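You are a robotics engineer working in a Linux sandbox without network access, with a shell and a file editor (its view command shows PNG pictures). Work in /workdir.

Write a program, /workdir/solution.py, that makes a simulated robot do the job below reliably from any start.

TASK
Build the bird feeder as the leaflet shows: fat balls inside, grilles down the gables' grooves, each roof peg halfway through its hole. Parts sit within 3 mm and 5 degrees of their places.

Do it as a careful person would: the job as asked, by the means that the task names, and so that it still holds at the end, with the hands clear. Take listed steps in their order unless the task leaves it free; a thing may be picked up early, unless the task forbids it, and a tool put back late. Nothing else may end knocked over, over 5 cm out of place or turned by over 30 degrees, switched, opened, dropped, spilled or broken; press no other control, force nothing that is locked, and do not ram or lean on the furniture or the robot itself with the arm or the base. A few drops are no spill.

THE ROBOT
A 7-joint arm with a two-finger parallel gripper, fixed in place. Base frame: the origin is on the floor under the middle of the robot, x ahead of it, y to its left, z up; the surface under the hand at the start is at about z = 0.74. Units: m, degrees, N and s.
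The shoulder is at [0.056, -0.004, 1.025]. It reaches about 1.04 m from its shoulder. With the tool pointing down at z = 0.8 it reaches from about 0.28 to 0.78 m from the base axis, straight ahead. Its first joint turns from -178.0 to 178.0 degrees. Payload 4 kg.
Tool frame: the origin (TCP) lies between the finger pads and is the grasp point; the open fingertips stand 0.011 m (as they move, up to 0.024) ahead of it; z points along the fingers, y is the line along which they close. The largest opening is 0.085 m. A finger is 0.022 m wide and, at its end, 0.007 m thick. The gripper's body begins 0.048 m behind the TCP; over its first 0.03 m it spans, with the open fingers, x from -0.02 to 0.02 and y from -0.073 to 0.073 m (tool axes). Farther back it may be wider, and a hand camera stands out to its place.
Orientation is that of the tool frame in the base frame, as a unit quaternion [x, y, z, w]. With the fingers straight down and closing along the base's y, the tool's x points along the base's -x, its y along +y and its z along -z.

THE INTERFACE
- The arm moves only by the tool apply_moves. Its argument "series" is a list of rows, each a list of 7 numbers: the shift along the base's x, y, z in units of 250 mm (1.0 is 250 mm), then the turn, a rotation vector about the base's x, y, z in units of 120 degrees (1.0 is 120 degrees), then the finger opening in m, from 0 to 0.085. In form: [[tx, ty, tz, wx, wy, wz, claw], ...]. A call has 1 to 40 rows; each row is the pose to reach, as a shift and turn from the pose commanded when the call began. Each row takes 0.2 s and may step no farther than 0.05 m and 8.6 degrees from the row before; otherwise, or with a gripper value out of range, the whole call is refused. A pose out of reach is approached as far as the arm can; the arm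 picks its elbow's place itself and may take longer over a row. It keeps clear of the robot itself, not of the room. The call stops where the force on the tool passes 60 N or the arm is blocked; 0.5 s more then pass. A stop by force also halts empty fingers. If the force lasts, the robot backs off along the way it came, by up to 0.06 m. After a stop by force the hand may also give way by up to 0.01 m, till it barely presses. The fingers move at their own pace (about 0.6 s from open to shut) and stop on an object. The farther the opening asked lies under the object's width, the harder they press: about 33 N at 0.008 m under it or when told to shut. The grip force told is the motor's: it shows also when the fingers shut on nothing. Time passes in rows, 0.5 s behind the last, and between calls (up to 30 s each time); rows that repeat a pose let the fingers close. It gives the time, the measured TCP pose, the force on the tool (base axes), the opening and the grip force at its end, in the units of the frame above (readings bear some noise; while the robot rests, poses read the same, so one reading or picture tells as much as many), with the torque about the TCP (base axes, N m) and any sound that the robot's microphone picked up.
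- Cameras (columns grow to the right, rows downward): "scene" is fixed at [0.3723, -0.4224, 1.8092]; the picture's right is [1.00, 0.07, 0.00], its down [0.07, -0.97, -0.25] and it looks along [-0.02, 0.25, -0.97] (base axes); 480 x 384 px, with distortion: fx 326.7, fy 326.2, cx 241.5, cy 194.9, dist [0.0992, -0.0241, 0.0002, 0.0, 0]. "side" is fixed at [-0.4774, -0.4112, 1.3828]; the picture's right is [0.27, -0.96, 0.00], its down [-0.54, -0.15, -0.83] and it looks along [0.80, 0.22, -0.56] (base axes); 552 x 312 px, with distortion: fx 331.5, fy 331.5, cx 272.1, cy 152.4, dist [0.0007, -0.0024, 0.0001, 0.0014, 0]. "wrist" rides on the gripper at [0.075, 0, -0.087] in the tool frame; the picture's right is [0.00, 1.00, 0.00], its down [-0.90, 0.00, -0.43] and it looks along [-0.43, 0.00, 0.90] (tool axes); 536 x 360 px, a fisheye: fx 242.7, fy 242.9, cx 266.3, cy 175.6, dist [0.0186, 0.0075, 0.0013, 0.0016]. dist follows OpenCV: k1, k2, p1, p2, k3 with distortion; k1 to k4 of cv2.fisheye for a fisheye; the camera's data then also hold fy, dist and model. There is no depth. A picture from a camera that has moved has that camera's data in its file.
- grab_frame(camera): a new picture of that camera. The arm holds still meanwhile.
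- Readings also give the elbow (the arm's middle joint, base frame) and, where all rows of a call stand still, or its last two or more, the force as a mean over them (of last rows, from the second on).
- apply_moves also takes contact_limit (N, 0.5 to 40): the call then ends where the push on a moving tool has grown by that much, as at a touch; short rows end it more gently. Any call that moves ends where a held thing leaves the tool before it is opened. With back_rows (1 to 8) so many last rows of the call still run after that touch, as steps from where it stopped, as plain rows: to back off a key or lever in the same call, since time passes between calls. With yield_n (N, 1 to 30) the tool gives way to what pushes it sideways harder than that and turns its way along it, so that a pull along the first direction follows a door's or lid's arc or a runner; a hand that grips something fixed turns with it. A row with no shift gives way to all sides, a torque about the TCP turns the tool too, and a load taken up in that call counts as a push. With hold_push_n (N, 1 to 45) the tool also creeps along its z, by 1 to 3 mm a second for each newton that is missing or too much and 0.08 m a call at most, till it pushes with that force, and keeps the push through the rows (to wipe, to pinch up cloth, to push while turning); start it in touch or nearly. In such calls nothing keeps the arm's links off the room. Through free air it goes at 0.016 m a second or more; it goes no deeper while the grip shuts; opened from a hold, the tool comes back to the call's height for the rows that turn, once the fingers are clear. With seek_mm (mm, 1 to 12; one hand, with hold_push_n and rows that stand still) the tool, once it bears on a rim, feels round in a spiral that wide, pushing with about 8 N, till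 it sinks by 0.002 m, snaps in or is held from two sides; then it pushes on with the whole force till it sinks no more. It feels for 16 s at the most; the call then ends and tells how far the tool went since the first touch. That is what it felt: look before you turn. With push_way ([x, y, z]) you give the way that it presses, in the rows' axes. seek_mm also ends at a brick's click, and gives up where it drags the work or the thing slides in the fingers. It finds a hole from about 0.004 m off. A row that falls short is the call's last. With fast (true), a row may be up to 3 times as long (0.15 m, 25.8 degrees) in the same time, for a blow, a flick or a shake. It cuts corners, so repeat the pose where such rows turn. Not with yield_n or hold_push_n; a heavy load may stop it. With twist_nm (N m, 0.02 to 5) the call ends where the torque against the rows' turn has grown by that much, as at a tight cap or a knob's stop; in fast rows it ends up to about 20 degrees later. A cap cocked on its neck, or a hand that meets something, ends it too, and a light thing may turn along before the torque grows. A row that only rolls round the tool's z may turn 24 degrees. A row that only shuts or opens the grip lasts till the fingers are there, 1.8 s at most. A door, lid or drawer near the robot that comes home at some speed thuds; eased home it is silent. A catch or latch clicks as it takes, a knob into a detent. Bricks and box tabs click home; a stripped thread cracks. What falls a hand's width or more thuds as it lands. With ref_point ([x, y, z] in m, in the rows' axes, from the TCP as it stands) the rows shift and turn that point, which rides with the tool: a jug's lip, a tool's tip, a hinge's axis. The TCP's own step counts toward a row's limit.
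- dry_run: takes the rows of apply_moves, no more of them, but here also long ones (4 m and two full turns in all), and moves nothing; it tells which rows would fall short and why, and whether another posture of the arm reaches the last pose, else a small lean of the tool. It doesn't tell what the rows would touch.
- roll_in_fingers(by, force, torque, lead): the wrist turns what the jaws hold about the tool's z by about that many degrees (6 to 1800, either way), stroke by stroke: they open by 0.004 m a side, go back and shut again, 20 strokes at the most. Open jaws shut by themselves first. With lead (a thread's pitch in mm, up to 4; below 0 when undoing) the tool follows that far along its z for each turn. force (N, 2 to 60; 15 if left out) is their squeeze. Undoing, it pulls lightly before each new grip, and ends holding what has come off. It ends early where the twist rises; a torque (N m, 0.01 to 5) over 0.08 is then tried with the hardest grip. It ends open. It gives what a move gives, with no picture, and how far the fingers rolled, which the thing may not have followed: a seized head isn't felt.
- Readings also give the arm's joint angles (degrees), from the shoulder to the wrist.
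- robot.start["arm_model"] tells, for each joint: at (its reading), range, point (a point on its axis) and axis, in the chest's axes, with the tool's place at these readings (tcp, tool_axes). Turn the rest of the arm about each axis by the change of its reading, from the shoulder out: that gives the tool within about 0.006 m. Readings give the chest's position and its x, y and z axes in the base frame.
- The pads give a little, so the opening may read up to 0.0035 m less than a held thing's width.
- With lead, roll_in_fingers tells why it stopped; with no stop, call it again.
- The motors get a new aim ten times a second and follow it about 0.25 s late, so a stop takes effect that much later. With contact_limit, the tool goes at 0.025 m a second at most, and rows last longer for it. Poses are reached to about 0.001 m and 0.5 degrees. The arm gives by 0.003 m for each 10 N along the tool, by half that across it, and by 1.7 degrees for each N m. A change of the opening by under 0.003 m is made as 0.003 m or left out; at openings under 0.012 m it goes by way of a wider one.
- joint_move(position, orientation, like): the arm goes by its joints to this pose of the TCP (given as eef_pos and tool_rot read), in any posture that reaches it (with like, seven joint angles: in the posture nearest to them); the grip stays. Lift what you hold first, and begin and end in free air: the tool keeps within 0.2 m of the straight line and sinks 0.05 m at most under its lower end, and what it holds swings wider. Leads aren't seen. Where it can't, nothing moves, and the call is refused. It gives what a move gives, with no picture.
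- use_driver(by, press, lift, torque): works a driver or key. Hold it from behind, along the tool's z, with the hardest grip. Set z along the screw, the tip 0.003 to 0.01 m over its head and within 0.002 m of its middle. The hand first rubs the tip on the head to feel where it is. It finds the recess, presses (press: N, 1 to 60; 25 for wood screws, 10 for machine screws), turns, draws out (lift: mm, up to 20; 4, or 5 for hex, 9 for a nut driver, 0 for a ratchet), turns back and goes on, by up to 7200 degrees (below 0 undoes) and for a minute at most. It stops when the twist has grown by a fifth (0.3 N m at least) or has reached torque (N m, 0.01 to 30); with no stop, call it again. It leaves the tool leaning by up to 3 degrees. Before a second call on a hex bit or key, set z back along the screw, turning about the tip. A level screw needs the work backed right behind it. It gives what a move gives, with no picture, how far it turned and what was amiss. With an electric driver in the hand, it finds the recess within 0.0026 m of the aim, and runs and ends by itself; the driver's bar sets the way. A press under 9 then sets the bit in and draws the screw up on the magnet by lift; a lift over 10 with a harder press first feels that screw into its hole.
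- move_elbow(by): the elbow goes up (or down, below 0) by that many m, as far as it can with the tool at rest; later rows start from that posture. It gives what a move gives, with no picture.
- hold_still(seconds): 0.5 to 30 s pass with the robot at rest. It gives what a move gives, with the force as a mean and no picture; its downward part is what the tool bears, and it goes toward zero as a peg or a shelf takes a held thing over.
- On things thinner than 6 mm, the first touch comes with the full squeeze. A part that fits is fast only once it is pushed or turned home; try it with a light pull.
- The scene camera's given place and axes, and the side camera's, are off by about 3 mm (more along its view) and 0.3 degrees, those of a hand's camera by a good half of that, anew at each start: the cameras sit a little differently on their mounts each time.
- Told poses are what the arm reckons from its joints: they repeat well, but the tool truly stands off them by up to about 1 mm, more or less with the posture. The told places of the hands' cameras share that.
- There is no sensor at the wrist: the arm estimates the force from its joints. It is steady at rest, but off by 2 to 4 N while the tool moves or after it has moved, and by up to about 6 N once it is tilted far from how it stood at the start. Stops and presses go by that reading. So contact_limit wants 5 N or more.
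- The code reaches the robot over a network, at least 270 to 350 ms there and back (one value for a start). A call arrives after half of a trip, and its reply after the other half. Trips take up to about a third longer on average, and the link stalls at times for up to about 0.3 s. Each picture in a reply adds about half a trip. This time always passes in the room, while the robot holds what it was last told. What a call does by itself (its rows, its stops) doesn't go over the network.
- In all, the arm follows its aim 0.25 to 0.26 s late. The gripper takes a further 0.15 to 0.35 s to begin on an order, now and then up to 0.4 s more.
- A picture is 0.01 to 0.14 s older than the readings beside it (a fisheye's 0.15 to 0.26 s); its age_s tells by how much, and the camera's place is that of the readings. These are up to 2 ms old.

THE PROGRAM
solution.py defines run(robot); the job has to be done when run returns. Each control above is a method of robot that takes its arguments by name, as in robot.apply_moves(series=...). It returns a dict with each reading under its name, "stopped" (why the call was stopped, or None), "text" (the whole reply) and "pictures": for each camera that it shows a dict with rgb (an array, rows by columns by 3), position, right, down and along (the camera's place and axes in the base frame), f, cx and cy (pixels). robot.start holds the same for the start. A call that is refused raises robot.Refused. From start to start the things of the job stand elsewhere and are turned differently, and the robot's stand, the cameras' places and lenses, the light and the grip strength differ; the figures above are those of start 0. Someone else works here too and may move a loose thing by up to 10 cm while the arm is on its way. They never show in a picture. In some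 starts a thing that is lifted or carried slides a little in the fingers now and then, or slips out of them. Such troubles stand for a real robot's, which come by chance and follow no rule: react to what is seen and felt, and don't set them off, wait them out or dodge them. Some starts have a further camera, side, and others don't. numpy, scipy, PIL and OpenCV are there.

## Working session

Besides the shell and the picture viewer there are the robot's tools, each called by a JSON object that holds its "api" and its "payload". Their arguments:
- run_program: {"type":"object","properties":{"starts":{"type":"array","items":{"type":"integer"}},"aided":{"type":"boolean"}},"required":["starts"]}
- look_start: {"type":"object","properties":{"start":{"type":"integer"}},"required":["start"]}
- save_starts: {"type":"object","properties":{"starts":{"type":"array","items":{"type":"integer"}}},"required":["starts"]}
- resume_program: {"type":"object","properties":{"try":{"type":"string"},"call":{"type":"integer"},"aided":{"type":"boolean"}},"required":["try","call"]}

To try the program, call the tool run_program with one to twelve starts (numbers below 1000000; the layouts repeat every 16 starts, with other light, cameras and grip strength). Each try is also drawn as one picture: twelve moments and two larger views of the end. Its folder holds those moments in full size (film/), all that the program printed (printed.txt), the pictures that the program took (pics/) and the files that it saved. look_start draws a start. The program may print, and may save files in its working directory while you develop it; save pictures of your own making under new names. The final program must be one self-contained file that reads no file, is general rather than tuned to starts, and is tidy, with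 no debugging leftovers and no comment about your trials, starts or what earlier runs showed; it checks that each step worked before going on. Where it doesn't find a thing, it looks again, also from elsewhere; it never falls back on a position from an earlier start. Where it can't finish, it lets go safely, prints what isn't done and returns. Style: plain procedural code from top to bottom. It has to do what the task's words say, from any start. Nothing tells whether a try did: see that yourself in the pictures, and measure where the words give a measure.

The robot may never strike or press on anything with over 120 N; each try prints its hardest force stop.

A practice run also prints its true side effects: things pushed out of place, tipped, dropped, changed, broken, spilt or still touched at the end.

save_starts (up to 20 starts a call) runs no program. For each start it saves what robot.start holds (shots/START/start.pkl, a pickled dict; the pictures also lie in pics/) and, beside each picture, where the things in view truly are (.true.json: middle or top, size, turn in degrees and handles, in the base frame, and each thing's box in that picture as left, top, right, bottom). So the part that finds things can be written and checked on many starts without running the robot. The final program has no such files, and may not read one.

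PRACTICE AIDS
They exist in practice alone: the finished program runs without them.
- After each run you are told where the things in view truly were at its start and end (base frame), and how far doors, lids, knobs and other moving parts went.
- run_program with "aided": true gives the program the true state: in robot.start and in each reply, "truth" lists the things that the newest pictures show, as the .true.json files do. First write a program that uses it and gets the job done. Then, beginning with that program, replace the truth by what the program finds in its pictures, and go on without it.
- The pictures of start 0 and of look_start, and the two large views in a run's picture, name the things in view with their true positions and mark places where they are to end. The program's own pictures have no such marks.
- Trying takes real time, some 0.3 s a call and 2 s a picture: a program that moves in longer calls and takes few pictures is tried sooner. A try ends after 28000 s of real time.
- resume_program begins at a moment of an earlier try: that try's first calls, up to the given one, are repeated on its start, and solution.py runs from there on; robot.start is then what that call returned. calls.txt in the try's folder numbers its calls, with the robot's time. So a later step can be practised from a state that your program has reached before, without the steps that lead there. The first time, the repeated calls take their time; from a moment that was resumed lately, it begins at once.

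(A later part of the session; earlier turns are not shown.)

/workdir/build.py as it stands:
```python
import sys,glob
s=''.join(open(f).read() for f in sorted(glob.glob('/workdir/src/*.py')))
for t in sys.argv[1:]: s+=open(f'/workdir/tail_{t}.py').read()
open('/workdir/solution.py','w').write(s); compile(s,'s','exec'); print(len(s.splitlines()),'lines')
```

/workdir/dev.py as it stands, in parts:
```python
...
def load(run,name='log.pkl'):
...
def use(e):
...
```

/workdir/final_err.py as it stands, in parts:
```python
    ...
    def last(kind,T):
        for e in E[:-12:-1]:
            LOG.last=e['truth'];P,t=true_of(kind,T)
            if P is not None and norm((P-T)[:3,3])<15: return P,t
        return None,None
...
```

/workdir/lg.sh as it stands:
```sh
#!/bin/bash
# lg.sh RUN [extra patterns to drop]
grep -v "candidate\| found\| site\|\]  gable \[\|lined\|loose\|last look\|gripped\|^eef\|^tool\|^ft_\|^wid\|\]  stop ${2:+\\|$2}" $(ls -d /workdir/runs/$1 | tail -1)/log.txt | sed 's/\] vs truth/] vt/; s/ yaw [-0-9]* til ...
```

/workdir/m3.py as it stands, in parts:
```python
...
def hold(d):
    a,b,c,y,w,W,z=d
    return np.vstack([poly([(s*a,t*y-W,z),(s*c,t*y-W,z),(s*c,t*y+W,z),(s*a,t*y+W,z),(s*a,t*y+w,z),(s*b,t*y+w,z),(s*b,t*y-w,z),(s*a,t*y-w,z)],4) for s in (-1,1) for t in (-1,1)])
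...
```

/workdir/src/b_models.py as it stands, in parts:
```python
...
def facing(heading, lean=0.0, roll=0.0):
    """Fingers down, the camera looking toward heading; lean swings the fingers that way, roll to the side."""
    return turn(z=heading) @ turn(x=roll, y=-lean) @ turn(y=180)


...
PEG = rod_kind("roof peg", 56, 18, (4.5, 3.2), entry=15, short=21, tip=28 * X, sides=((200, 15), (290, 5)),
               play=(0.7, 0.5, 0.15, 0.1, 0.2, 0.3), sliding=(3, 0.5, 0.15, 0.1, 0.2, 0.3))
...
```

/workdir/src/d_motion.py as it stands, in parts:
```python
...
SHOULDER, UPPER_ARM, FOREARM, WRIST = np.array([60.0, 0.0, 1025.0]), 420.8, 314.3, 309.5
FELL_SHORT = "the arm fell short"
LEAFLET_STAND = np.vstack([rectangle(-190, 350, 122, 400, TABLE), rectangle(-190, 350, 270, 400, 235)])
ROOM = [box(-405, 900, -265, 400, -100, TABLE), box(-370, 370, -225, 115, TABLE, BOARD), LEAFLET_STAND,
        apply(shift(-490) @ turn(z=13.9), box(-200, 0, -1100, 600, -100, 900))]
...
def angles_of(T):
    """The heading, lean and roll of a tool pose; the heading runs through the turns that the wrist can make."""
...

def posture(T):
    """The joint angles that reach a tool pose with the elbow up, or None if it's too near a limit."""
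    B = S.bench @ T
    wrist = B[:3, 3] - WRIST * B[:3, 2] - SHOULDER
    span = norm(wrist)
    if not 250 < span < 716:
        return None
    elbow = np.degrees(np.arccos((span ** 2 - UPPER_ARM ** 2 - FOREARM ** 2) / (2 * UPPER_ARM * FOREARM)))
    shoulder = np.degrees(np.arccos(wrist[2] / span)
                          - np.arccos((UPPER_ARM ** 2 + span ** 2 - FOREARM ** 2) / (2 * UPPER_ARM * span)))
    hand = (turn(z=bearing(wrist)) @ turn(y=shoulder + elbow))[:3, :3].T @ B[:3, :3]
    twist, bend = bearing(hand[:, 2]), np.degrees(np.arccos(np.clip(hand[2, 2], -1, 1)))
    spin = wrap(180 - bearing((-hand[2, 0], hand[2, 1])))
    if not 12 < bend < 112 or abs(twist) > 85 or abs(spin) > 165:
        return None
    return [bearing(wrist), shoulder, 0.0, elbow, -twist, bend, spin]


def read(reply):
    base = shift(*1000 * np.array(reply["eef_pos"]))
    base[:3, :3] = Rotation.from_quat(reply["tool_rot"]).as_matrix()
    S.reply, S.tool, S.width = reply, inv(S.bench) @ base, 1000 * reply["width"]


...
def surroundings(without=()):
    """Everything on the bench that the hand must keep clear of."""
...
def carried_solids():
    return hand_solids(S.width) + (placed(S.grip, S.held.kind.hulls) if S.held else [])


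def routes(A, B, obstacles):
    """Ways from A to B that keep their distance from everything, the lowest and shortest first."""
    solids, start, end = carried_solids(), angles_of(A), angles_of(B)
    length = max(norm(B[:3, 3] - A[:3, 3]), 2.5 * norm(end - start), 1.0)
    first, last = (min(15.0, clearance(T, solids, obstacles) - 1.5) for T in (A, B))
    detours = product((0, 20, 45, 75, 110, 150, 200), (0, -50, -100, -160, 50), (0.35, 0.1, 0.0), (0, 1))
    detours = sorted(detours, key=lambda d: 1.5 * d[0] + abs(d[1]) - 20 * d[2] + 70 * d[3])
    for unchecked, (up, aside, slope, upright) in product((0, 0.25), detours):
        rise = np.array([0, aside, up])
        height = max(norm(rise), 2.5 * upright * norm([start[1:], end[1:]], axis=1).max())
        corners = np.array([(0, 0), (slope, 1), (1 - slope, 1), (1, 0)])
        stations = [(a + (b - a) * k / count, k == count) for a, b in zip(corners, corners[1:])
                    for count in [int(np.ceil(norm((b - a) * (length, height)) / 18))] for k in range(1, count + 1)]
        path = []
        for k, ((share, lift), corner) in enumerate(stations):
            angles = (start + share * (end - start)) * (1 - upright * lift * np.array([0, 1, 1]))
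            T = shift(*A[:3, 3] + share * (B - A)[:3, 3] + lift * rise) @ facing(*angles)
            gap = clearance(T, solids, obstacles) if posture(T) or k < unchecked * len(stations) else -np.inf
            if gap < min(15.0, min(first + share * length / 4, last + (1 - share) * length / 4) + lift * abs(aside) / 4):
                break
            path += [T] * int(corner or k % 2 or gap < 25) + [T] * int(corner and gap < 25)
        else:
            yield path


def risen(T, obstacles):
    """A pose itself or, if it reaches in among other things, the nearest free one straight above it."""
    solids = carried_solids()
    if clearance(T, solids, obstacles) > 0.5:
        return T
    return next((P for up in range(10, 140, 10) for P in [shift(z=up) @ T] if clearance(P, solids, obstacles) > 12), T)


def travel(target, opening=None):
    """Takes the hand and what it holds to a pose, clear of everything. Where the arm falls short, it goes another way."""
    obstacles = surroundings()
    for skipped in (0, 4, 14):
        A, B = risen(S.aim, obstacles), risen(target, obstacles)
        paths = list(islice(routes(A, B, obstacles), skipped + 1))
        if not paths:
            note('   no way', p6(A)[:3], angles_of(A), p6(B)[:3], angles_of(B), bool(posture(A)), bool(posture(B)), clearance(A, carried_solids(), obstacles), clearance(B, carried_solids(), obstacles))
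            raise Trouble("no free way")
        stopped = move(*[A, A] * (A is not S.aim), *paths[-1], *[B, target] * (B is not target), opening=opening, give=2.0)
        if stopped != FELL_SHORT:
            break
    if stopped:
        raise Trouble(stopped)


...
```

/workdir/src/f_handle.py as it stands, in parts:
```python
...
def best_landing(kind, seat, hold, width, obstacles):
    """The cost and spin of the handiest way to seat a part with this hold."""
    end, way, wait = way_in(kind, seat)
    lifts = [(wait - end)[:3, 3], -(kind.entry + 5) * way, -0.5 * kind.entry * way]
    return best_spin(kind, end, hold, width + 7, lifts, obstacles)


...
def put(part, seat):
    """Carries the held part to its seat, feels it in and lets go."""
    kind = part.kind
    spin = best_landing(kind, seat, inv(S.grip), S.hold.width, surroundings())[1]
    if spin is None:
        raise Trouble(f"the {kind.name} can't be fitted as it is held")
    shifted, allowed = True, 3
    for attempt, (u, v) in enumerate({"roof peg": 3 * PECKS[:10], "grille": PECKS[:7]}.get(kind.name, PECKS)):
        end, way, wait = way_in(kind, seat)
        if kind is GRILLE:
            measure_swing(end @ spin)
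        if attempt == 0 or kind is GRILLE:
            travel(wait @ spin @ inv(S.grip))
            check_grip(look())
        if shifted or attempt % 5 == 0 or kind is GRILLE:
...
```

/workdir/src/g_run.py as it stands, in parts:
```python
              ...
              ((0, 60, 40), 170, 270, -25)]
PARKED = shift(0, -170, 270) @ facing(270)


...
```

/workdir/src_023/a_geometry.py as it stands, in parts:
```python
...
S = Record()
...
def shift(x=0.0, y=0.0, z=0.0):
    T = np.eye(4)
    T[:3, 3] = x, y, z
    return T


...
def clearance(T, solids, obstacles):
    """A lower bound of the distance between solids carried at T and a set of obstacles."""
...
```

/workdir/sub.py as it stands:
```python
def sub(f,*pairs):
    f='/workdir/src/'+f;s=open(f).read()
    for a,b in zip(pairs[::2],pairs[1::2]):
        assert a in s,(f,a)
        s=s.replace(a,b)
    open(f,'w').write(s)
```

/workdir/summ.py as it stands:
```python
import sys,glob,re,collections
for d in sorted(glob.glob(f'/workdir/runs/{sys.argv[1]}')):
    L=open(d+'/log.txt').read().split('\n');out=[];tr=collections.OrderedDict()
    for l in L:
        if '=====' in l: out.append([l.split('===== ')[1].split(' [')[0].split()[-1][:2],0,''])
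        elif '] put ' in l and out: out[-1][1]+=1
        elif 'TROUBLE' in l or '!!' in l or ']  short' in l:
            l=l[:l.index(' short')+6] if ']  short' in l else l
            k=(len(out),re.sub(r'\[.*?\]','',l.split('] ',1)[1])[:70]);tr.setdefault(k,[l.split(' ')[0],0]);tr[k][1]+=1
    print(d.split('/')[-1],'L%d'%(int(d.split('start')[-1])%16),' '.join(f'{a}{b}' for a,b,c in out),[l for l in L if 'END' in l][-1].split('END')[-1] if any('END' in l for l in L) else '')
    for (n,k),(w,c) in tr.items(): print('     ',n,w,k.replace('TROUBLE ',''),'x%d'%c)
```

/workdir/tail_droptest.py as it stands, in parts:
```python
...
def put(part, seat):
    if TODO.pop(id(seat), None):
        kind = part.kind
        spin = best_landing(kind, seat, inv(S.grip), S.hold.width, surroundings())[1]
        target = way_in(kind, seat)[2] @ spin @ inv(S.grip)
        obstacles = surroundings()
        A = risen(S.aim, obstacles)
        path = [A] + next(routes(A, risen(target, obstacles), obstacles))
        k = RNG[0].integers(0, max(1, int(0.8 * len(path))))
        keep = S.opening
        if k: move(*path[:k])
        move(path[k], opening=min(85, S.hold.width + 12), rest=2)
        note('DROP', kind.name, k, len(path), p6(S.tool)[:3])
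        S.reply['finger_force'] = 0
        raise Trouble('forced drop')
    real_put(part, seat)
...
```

```bash
cd /workdir; python summ.py '025*'; ./lg.sh 025_start617 | sed -n '/===== sunflower/,$p' | head -40
```

```text
025_start608 L0 ga1 ga2 ba1 ba1 ba1 pe1 pe1 cu1 cu1 gr1 gr1 ro1 pe3 pe1 pe0 pe0  real 1964 cpu 178 clock 1102.7
      9 [275/80] the peanut cup has moved x1
      9 [280/82] the peanut cup isn't where it was x1
025_start609 L1 ga5 ga1 ba1 ba1 ba1 pe1 pe1 cu1 cu1 gr1 gr1 ro6 pe2 pe3 pe0 pe0  real 2125 cpu 179 clock 1256.8
      11 [358/97]  !! stopped in row 6: the held thing left the tool; the commanded pose x1
      11 [358/97]  short x1
      11 [358/97] stopped in row 6: the held thing left the tool; the commanded  x1
025_start610 L2 ga1 ga6 ba1 ba1 ba1 pe1 pe1 cu1 cu1 gr1 gr1 ro1 pe1 pe1 pe0 pe0  real 1912 cpu 153 clock 1089.8
025_start611 L3 ga4 ga1 ba1 ba1 ba1 pe1 pe1 cu1 cu1 gr1 gr1 ro1 pe1 pe1 pe0 pe0 pe0  real 1955 cpu 156 clock 1110.1
      5 [166/48] the fat ball has moved x1
025_start612 L4 ga2 ga5 ba1 ba1 ba1 pe1 pe1 cu1 cu1 gr1 gr1 ro2 pe1 pe1 pe0 pe0  real 1928 cpu 168 clock 1123.1
      2 [75/24]  !! stopped in row 6: the held thing left the tool; the commanded pose x1
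      2 [75/24]  short x1
      2 [75/24] stopped in row 6: the held thing left the tool; the commanded  x1
025_start613 L5 ga11 ga2 ba1 ba1 ba1 pe1 pe1 cu1 cu1 gr1 gr1 ro1 pe1 pe4 pe0 pe0  real 2190 cpu 175 clock 1342.1
      14 [573/137] the roof peg isn't where it was x2
      14 [584/142] there is no way to grip the roof peg x1
025_start614 L6 ga1 ga1 ba1 ba1 ba1 pe1 pe1 cu1 cu1 gr1 gr1 ro2 pe1 pe1 pe0 pe0  real 1881 cpu 150 clock 1094.1
025_start615 L7 ga1 ga1 ba1 ba1 ba1 pe1 pe1 cu1 cu1 gr1 gr1 ro1 pe1 pe1 pe0 pe0  real 1815 cpu 152 clock 1041.3
025_start616 L8 ga1 ga3 ba1 ba1 ba1 pe1 pe1 cu1 cu2 gr1 gr1 ro1 pe1 pe1 pe0 pe0  real 1950 cpu 168 clock 1160.4
      8 [255/71] no free way x4
025_start617 L9 ga1 ga3 ba1 ba1 ba1 pe1 pe3 cu0  real 1636 cpu 143 clock 933.3
      8 [277/72] the sunflower seed cup can't be fitted as it is held x10
025_start618 L10 ga3 ga3 ba1 ba1 ba1 pe1 pe1 cu1 cu1 gr1 gr1 ro4 pe1 pe1 pe0 pe0  real 1945 cpu 153 clock 1075.4
025_start619 L11 ga1 ga2 ba1 ba1 ba1 pe1 pe1 cu1 cu2 gr1 gr1 ro1 pe1 pe3 pe0 pe0  real 1882 cpu 149 clock 1040.3
[267/69] ===== sunflower seed cup [-132. 0. 5.] call 267 real 1172 cpu 121 clock 528.9
[271/71] located sunflower seed cup [-365.88 -235.48 -13.99 32.72 -17.71 -5.9] 0.65 0.65 vs truth [-0.6 -2. 0.] t 35
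[271/71] plan 13.5 [225.98 3.86 -9.59] 56
[277/72] TROUBLE the sunflower seed cup can't be fitted as it is held
[289/74] located sunflower seed cup [-365.86 -235.25 -14.01 23.65 -29.92 41.15] 0.64 0.65 vs truth [-0.6 -1.8 -0.] t 34
[289/74] plan 13.7 [226.32 3.9 -10.23] 56
[295/75] TROUBLE the sunflower seed cup can't be fitted as it is held
[307/77] located sunflower seed cup [-366.36 -235.18 -14.24 24. -29.66 41.2] 0.64 0.64 vs truth [-1.1 -1.7 -0.2] t 34
[307/77] plan 13.8 [226.53 3.97 -10.59] 56
[313/78] TROUBLE the sunflower seed cup can't be fitted as it is held
[325/80] located sunflower seed cup [-367. -234.46 -13.57 24.46 -28.99 41.56] 0.63 0.65 vs truth [-0.7 -1. 0.4] t 34
[325/80] plan 14.1 [226.98 4.37 -11.18] 56
[331/81] TROUBLE the sunflower seed cup can't be fitted as it is held
[343/83] located sunflower seed cup [-367.24 -234.5 -13.95 23.88 -29.83 40.83] 0.65 0.65 vs truth [-1. -2. 0.] t 35
[343/83] plan 13.7 [226.37 3.85 -10.37] 56
[349/84] TROUBLE the sunflower seed cup can't be fitted as it is held
[361/86] located sunflower seed cup [-367.88 -234.28 -14.05 24.03 -30.03 40.91] 0.66 0.68 vs truth [-0.6 -1.8 -0.1] t 35
[361/86] plan 13.8 [226.35 3.63 -10.49] 56
[367/87] TROUBLE the sunflower seed cup can't be fitted as it is held
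[379/89] located sunflower seed cup [-368.48 -233.9 -13.89 24. -29.62 41.13] 0.66 0.67 vs truth [-1.2 -1.4 0.1] t 35
[379/89] plan 13.8 [226.53 4. -10.58] 56
[385/90] TROUBLE the sunflower seed cup can't be fitted as it is held
[397/92] located sunflower seed cup [-368.42 -234.03 -13.95 24.06 -29.97 41.17] 0.65 0.66 vs truth [-1.1 -1.5 0.1] t 35
[397/92] plan 13.8 [226.42 3.69 -10.59] 56
[403/93] TROUBLE the sunflower seed cup can't be fitted as it is held
[415/95] located sunflower seed cup [-368.67 -233.85 -14.2 24.79 -30.14 40.99] 0.66 0.67 vs truth [-0.4 -1.4 -0.2] t 35
[415/95] plan 13.9 [226.54 3.22 -11.14] 56
[421/96] TROUBLE the sunflower seed cup can't be fitted as it is held
[433/98] located sunflower seed cup [-368.86 -233.58 -14.06 25.31 -29.62 41.16] 0.64 0.65 vs truth [-0.6 -1.1 -0.1] t 35
[433/98] plan 14.1 [226.93 3.45 -11.71] 56
[439/99] TROUBLE the sunflower seed cup can't be fitted as it is held
[447/99] END real 1636 cpu 143 clock 933.3
```

```bash
cd /workdir && ./lg.sh 025_start616 | sed -n '/===== sunflower/,/===== pea/p' | cut -c1-260 | head -24;  grep "no way" runs/025_start616/log.txt | head -4;  ./lg.sh 025_start613 | sed -n '/===== roof peg \[88/,$p' | head -48
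```

```text
[250/69] ===== sunflower seed cup [-132. 0. 5.] call 250 real 1145 cpu 117 clock 511.4
[255/71] located sunflower seed cup [-379.26 33.92 -14.07 -1. -38.07 -0.06] 0.53 0.53 vs truth [-0.7 -0.1 -1.1] t 35
[255/71] stand [-90. -195. -9. 0. 0. 60.] 40 17.7 [342.67 -15.72 13.56] [240. -52. -0.]
[255/71]  no way [-332.66 13.65 46.48] [300. -7. -25.] [-374.04 16.77 46.78] [342.67 -15.72 13.56] True True 23.580474953928505 9.558604373729679
[255/71] TROUBLE no free way
[260/73] located sunflower seed cup [-380.12 33.95 -17.31 1.31 -38.34 0.55] 0.59 0.64 vs truth [-1.6 -0.1 -4.3] t 35
[260/73] stand [-90. -195. -9. 0. 0. 60.] 40 50.4 [343. -16.31 16.52] [240. -52. -0.]
[260/73]  no way [-387.02 13.46 66.69] [200. 15. -12.] [-375.18 13.65 42.59] [343. -16.31 16.52] True True 24.942610197650744 7.950340781978753
[260/73] TROUBLE no free way
[265/75] located sunflower seed cup [-380.03 33.64 -15.87 0.04 -38.15 -1.25] 0.62 0.59 vs truth [-1.5 -0.4 -2.9] t 35
[265/75] stand [-90. -195. -9. 0. 0. 60.] 40 76.7 [333.94 -18.45 21.27] [240. -52. -0.]
[265/75]  no way [-352.26 8.31 57.31] [255. 13. -25.] [-378.63 7.48 41.91] [333.94 -18.45 21.27] True True 18.143728139509754 12.768132872052433
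[265/75] TROUBLE no free way
[270/77] located sunflower seed cup [-379.75 33.91 -15.08 -0.81 -37.99 0.03] 0.59 0.66 vs truth [-1.2 -0.2 -2.1] t 35
[270/77] stand [-90. -195. -9. 0. 0. 60.] 40 101.0 [342.69 -15.86 13.79] [240. -52. -0.]
[270/77]  no way [-394.32 17.07 64.89] [180. 15. -12.] [-374.45 16.47 45.69] [342.69 -15.86 13.79] True True 26.500274091344806 9.479942337985847
[270/77] TROUBLE no free way
[275/79] located sunflower seed cup [-379.64 34.4 -15.15 1.74 -38.56 0.33] 0.54 0.59 vs truth [-1.1 0.3 -2.2] t 35
[275/79] stand [-90. -195. -9. 0. 0. 60.] 40 128.5 [334.2 -19.21 23.87] [240. -52. -0.]
[284/81] grip [-0.11 0.16 -0.12 -0.01 -0.01 -0.] 0.62 [0.47 0.3 -0.02 0.31 4.29 -0.29] 0.69 vs truth [0. -0. -1.8] t 1
[294/83] located sunflower seed cup [-90.25 -194.94 -9.07 0.  0.  -0.07] 0.7 0.68 vs truth [0.1 0.3 -0.1] t 0
[294/83] plan 18.1 [288. 25. -0.] 56
[302/85] grip [-0.35 0.04 -0.19 0. -0.06 -0.] 0.56 [-2.12 0.09 1.55 -0.13 -1.03 -0.56] 0.57 vs truth [0.1 0.4 0.3] t 0
[304/86] grip [-0.31 0.04 -0.16 -0.01 -0.03 0.] 0.49 [-2.02 -0.07 1.59 0.01 -0.81 -0.17] 0.49 vs truth [0.7 0.1 -0.1] t 0
[255/71]  no way [-332.66 13.65 46.48] [300. -7. -25.] [-374.04 16.77 46.78] [342.67 -15.72 13.56] True True 23.580474953928505 9.558604373729679
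[260/73]  no way [-387.02 13.46 66.69] [200. 15. -12.] [-375.18 13.65 42.59] [343. -16.31 16.52] True True 24.942610197650744 7.950340781978753
[265/75]  no way [-352.26 8.31 57.31] [255. 13. -25.] [-378.63 7.48 41.91] [333.94 -18.45 21.27] True True 18.143728139509754 12.768132872052433
[270/77]  no way [-394.32 17.07 64.89] [180. 15. -12.] [-374.45 16.47 45.69] [342.69 -15.86 13.79] True True 26.500274091344806 9.479942337985847
[517/125] ===== roof peg [88. 0. 125.] call 517 real 1830 cpu 149 clock 1034.1
[521/127] located roof peg [79.13 -184.35 -10.07 0.  -0.01 0.42] 0.68 0.66 vs truth [-0.6 -0. -1.1] t 0
[521/127] plan 15.7 [180.42 -0.01 12.] 26
[529/129] grip [-1.88 0.08 -0.03 -0. 0.08 0.02] 0.7 [-1.84 0.1 -0.22 0.03 0.48 -0.] 0.72 vs truth [-2.9 0.5 -2.6] t 15
[531/130] grip [-2.06 0.1 -0.08 -0. -0.06 0.02] 0.68 [-2.22 0.1 -0.1 -0.07 0.25 0.12] 0.7 vs truth [-3.3 0.1 -3.2] t 23
[540/131] grip [-0.09 0.08 -0.01 -0. -0. 0.01] 0.34 [-2.22 0.17 -0.33 0.03 0.23 -0.1] 0.65 vs truth [-1.2 0.3 -3.1] t 23
[540/131]  gives [3.28 -0.63 -0.16] vt [0.1 0.7 -0.8] t 1
[540/131] put 0 10.8 [-10.83 -0.52 -0.01] [-0.08 -0.08 0.04] [-0.7, -1.7, 1.2] False True
[543/132] grip [0.13 -0.07 -0.01 0. 0.03 0.08] 0.71 [0.2 -0.06 -0.1 -0.05 0.24 0.25] 0.73 vs truth [-2.8 -0.1 -2.8] t 23
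[549/133] grip [0.05 -0.01 -0.01 0. 0.04 0.01] 0.65 [0.15 -0.24 -0.12 -0.07 0.34 0.55] 0.67 vs truth [-3.9 -0.3 -3.1] t 23
[549/133]  gives [3.27 0.33 -0.14] vt [-0.3 0.7 -0.7] t 1
[549/133] put 1 10.87 [-10.82 -0.25 0.07] [0.13 0.14 0.04] [0.0, -1.4, -2.0] False True
[552/134] grip [0.04 -0.07 -0.01 0. 0.04 0.08] 0.74 [0.06 -0.09 -0.03 0.04 0.17 0.18] 0.74 vs truth [-2.9 0.8 -2.9] t 23
[557/135] grip [0.06 -0.03 -0.01 0. 0.04 0.01] 0.65 [0.17 -0.21 -0.07 -0.02 0.43 0.42] 0.67 vs truth [-2.7 0.6 -2.9] t 23
[557/135]  gives [1.54 -0.07 0.01] vt [-0.4 1. -0.3] t 1
[559/135] put 2 2.98 [-3.07 0.23 0.42] [0.29 -0.27 -0.3] [0.8, -4.7, -0.4] False False
[568/135] pushed [1.11 0.55 -0.4 -0.18 -0.08 0.32] [0.2, -1.7, 0.3] False
[573/137] located roof peg [88.56 5.82 120.74 1.44 -0. -179.79] 0.05 0.07 vs truth [174.8 5.1 -3.3] t 0
[573/137] TROUBLE the roof peg isn't where it was
[584/142] located roof peg [233.6  9.14 -15.16 83.77 21.31 -116.29] 0.61 0.58 vs truth [-16.1 -0.5 3.8] t 26
[584/142] TROUBLE there is no way to grip the roof peg
[589/144] located roof peg [232.56 3.72 -27.58 57.39 33.57 -113.69] 0.36 0.61 vs truth [-17.2 -5.9 -8.6] t 26
[589/144] TROUBLE the roof peg isn't where it was
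[600/149] located roof peg [249.06 10.12 -20.11 0. -0.  9.16] 0.72 0.68 vs truth [-0.7 0.5 -1.1] t 26
[600/149] plan 26.9 [189.16 -0. -0.] 26
[609/151] grip [0.14 -0.08 -0.01 0. 0.03 0.02] 0.47 [-0.74 0.01 0.18 -0.07 0.42 0.43] 0.52 vs truth [-0.1 0.6 -1.5] t 24
[611/152]  unseen roof peg 18 40
[617/153]  unseen roof peg 12 40
[617/153]  gives [-0.57 -0.18 -0.08] vt [0.7 1.3 -0.3] t 0
[619/153] put 0 -7.26 [7.19 -0.09 -0.67] [0.26 -0.18 -0.17] [0.0, -5.2, -1.8] False False
[628/153] pushed [0.57 0.51 -0.01 0.22 -0.11 0.07] [-0.4, -1.5, 0.1] False
[633/155] located roof peg [87.79 1.23 122.85 -0.08 0.09 -179.97] 0.68 0.64 vs truth [-0.9 -0.4 -1.2] t 22
[633/155] FITTED roof peg 1.5 0.2 TRUE [88.7 1.7 124.] t 22 floor [1.7 0.7 0.]
[641/159] LAST perch [0. 0. 0. 0. 0. 0.] 0.0 TRUE [1.8 66.7 17.] t 0 floor [1.7 0.7 0.]
[641/159] LAST perch [0. 0. 0. 0. 0. 0.] 0.0 TRUE [1.7 -65.3 17.] t 0 floor [1.7 0.7 0.]
[641/159] LAST sunflower seed cup [-0.47 0.92 -0.47 0.01 -0.01 -0.04] 0.51 TRUE [-130.3 1.7 5.] t 0 floor [1.7 0.7 0.]
[641/159] LAST peanut cup [0.13 0.4 -0.18 -0.01 0.04 0.04] 0.89 TRUE [133.7 1.6 5.] t 0 floor [1.7 0.7 0.]
[641/159] LAST roof peg [0.61 -0.22 -0.6 0. -0.23 0.31] 0.6 TRUE [-86.3 0.7 124.] t 0 floor [1.7 0.7 0.]
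[641/159] LAST roof peg [-1.44 -0.06 -1.16 0. 0.12 -0.22] 0.61 TRUE [88.7 1.7 124.] t 22 floor [1.7 0.7 0.]
[641/159] ===== perch [0. 66. 17.] call 641 real 2160 cpu 173 clock 1314.0
[645/161] located perch [0.88 66.81 16.29 0.07 0.06 0.39] 0.78 0.65 vs truth [-0.9 0.1 -0.7] t 0
[645/161] FITTED perch 0.6 0.3 TRUE [1.8 66.7 17.] t 0 floor [1.7 0.7 0.]
[645/161] ===== perch [0. -66. 17.] call 645 real 2173 cpu 174 clock 1323.5
[650/163] located perch [0.99 -64.35 15.42 0.07 0.06 0.09] 0.78 0.69 vs truth [-0.7 1. -1.6] t 0
[650/163] FITTED perch 0.9 0.1 TRUE [1.7 -65.3 17.] t 0 floor [1.7 0.7 0.]
[652/163] END real 2190 cpu 175 clock 1342.1
```

```bash
cd /workdir && python - <<'E'
import glob,re
out=[]
for d in sorted(glob.glob('runs/02[235]_*')):
    L=open(d+'/log.txt').read().split('\n');peg=False;last=None
    for l in L:
        if '=====' in l: peg='roof peg' in l
        if peg and '] put ' in l: last=l
        if peg and 'pushed' in l and last: out.append(round(float(last.split('] put ')[1].split()[1]))); last=None
print(sorted(out))
E
cat > t_route.py <<'E'
from dev import *
import dev
E=load('025_start616');e=[e for e in E if e['call']==255][0];use(e)
S.width=56
A=shift(-332.66,13.65,46.48)@facing(300,-7,-25);B=shift(-374.04,16.77,46.78)@facing(342.67,-15.72,13.56)
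obs=surroundings();sol=carried_solids()
def span(T):
    B=S.bench@T;return norm(B[:3,3]-WRIST*B[:3,2]-SHOULDER)
for up in (0,20,45,75):
    print(up,[(round(span(T)),bool(posture(T)),round(clearance(T,sol,obs))) for s in np.linspace(0,1,8) for T in [shift(*A[:3,3]+s*(B-A)[:3,3]+up*Z)@facing(*(angles_of(A)*(1-s)+s*angles_of(B)))]])
E
python t_route.py
```

```text
[-9, -9, -8, -8, -8, -8, -8, -8, -8, -8, -8, -8, -8, -8, -8, -8, -8, -8, -7, -7, -7, -7, -7, -7, -7, -7, -7, -7, -7, -7, -7, -7, -7, -7, -7, -7, -7, -7, -7, -7, -7, -7, -7, -7, -7, -6, -6, -6, -6, -6, -6, -6, -6, -5, -5, -5, -4, -4, -4, -3, 3, 3]
0 [(709, True, 18), (719, False, 16), (726, False, 16), (727, False, 14), (724, False, 11), (717, False, 9), (705, True, 9), (690, True, 10)]
20 [(711, True, 20), (722, False, 19), (729, False, 19), (730, False, 19), (727, False, 20), (720, False, 20), (708, True, 21), (693, True, 20)]
45 [(715, True, 35), (726, False, 33), (733, False, 30), (735, False, 28), (732, False, 27), (724, False, 27), (712, True, 28), (697, True, 29)]
75 [(721, False, 58), (732, False, 59), (739, False, 56), (741, False, 54), (738, False, 51), (731, False, 49), (719, False, 48), (703, True, 37)]
```

```bash
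cd /workdir && cat > /tmp/e1.py <<'E'
from sub import sub
sub('d_motion.py','def posture(T):','def posture(T, reach=716):','if not 250 < span < 716:','if not 250 < span < reach:',
'if posture(T) or k < unchecked','if posture(T, 728) or k < unchecked',
'''def travel(target, opening=None):
    """Takes the hand and what it holds to a pose, clear of everything. Where the arm falls short, it goes another way."""
    obstacles = surroundings()
    for skipped in (0, 4, 14):
''','''def travel(target, opening=None):
    """Takes the hand and what it holds to a pose, clear of everything. Where the arm falls short, it goes another way."""
    obstacles = surroundings()
    if target is not PARKED and not any(routes(risen(S.aim, obstacles), risen(target, obstacles), obstacles)):
        travel(PARKED)
    for skipped in (0, 4, 14):
''',
'''FELL_SHORT = "the arm fell short"
''','''FELL_SHORT = "the arm fell short"
PARKED = shift(0, -170, 270) @ facing(270)
''')
sub('g_run.py','''PARKED = shift(0, -170, 270) @ facing(270)
''','')
sub('f_handle.py','spin = best_landing(kind, seat, inv(S.grip), S.hold.width, surroundings())[1]','spin = best_landing(kind, seat, S.hold.tool, S.hold.width, surroundings())[1]',
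'shifted, allowed = True, 3','shifted, allowed = True, 0 if kind is PEG else 3')
E
python /tmp/e1.py; sed -i 's/best_landing(kind, seat, inv(S.grip), S.hold/best_landing(kind, seat, S.hold.tool, S.hold/' tail_droptest.py
grep -v "candidate\| found" runs/025_start613/log.txt | sed -n '/===== gable \[-88/,/===== gable \[88/p' | cut -c1-170 | grep -v "lined\| stop " | head -40
python - <<'E'
import glob,re,numpy as np
for kind in ('gable [-88','gable [88','roof ['):
  out=[]
  for d in sorted(glob.glob('runs/02[235]_*')):
    L=open(d+'/log.txt').read().split('\n');on=False;n=0
    for l in L:
        if '=====' in l: on=kind in l
        if on and '] put ' in l: n=int(l.split('] put ')[1].split()[0])
    out.append(n)
  print(kind,out)
E
```

```text
[27/13] ===== gable [-88. 0. 0.] call 27 real 590 cpu 95 clock 59.0
[32/15]  loose [-229.63 60.23 -6.11 -0.27 -0.07 -179.91] 0.56 plain 0.56
[32/15] located gable [-229.33 60.3 -6.23 -0.01 -0. -179.9] 0.56 0.52 vs truth [-1.1 -0.4 0.3] yaw 0 tilt 0
[32/15] grooves -37.06
[32/15] plan 1.8 [180.1 0.01 0.] 40
[35/16] last look [-0.2 -0.09 -0.02 0. -0.04 0.07] 0.62 vs truth [-1.3 -0.5 0.2] yaw -180 tilt 0
[38/16] gripped 24.0 32.2 [0.53 -0.01 -0.61 -0.08 0.21 0.19]
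[41/17] grip [-0.39 0.6 0.19 -0.14 -0.08 -0.03] 0.75 [-0.38 0.77 0.28 -0.28 -0.05 0.09] 0.75 vs truth [-1.3 -0.2 0.] yaw 180 tilt 0
[43/18] grip [0.06 0.59 0.56 -0.15 0.23 -0.06] 0.74 [-0.67 0.68 0.15 -0.27 -0.23 -0.17] 0.75 vs truth [-1. -0.1 -0.5] yaw -180 tilt 0
[43/18] site [-0.39 -0.03 0.08 0. 0. -0.] 0.77 186
[45/18] put 0 16.11 [0.31 -0.17 16.11] [0.02 -0.06 -0.] [0.0, -2.3, -1.2] True False
[48/18] put 1 16.61 [-0.26 0.22 16.61] [0.11 0.02 -0.] [0.4, -1.1, 0.6] True False
[55/18] put 2 16.61 [-0.76 -0.5 16.61] [-0.06 0.02 -0.] [0.7, -2.7, 0.4] True False
[62/18] put 3 16.61 [-0.99 -0.63 16.61] [0.11 0.02 -0.] [1.2, -0.9, 0.3] True False
[69/18] put 4 16.61 [0.17 -0.32 16.61] [0.11 0.02 -0.] [-0.1, -2.8, 1.3] True False
[72/19] grip [-0.4 0.42 0.22 -0.08 -0.11 -0.02] 0.76 [-0.4 0.42 0.33 -0.08 -0.09 -0.25] 0.76 vs truth [-1.3 0.6 -0.5] yaw 180 tilt 0
[72/19] site [-0.27 -0.03 0.02 0. 0. -0.02] 0.77 187
[74/19] put 5 17.22 [0.59 -0.73 17.22] [-0.06 -0.2 -0.03] [-0.2, -1.2, -0.3] True False
[78/19] put 6 16.52 [-0.32 -0.38 16.52] [-0.06 -0.2 -0.03] [0.0, -1.4, 0.3] True False
[85/19] put 7 17.22 [-0.76 -0.13 17.22] [-0.06 -0.03 -0.03] [1.4, -1.8, 0.7] True False
[92/19] put 8 17.12 [0.02 0.21 17.12] [-0.06 -0.2 -0.03] [-0.6, -2.1, 0.7] True False
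[97/19] put 9 17.02 [0.12 -0.25 17.02] [-0.06 -0.2 -0.03] [0.4, -2.4, 0.2] True False
[100/20] grip [-0.6 0.42 0.1 -0.07 -0.21 -0.01] 0.76 [-0.6 0.39 0.11 -0.07 -0.21 -0.2] 0.76 vs truth [-1.3 0.4 -0.3] yaw 180 tilt 0
[100/20] site [-0.46 0.09 0.09 0. 0. -0.01] 0.77 185
[107/21] grip [-0.46 0.3 0.09 -0.06 -0.15 -0.06] 0.72 [-0.48 0.29 -0. -0.05 -0.18 -0.03] 0.73 vs truth [-0.5 0.5 -0.1] yaw -180 tilt 0
[109/21] put 10 0.17 [0.07 0.33 0.18] [-0.06 -0.1 -0.05] [-0.2, -2.1, 0.1] False False
[117/23]  loose [-86.78 0.26 -0.34 -0.14 -0.08 0.15] 0.62 plain 0.62
[117/23] located gable [-87.07 0.56 -0.35 0.06 0.06 0.19] 0.62 0.5 vs truth [-0.8 -0.1 0.2] yaw -180 tilt 0
[117/23] grooves 36.45
[117/23] site [-0.56 0.03 -0.08 0. 0. -0.04] 0.82 513
[117/23]  gable [0.42 -0.05 0.2 -0.01 0.01 0.1] 0.62
[117/23] FITTED gable 0.6 0.2 TRUE [-86.3 0.7 -0.5] yaw 180 tilt 0 floor [1.7 0.7 0.]
[117/23] ===== gable [88. 0. 0.] call 117 real 809 cpu 101 clock 222.5
gable [-88 [0, 3, 0, 6, 5, 5, 0, 2, 0, 1, 0, 0, 3, 0, 1, 0, 0, 0, 0, 0, 0, 2, 2, 2, 0, 4, 0, 3, 1, 10, 0, 0, 0, 0, 2, 0]
gable [88 [2, 1, 1, 2, 1, 1, 1, 0, 0, 1, 0, 0, 0, 0, 0, 1, 1, 6, 0, 1, 0, 0, 0, 0, 1, 0, 5, 0, 4, 1, 0, 0, 2, 2, 2, 1]
roof [ [1, 2, 0, 0, 0, 0, 0, 0, 4, 1, 0, 0, 0, 0, 0, 0, 0, 0, 0, 0, 0, 0, 0, 0, 0, 5, 0, 0, 1, 0, 1, 0, 0, 0, 3, 0]
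```

```bash
cd /workdir && python build.py log droptest
```

```text
1717 lines
```

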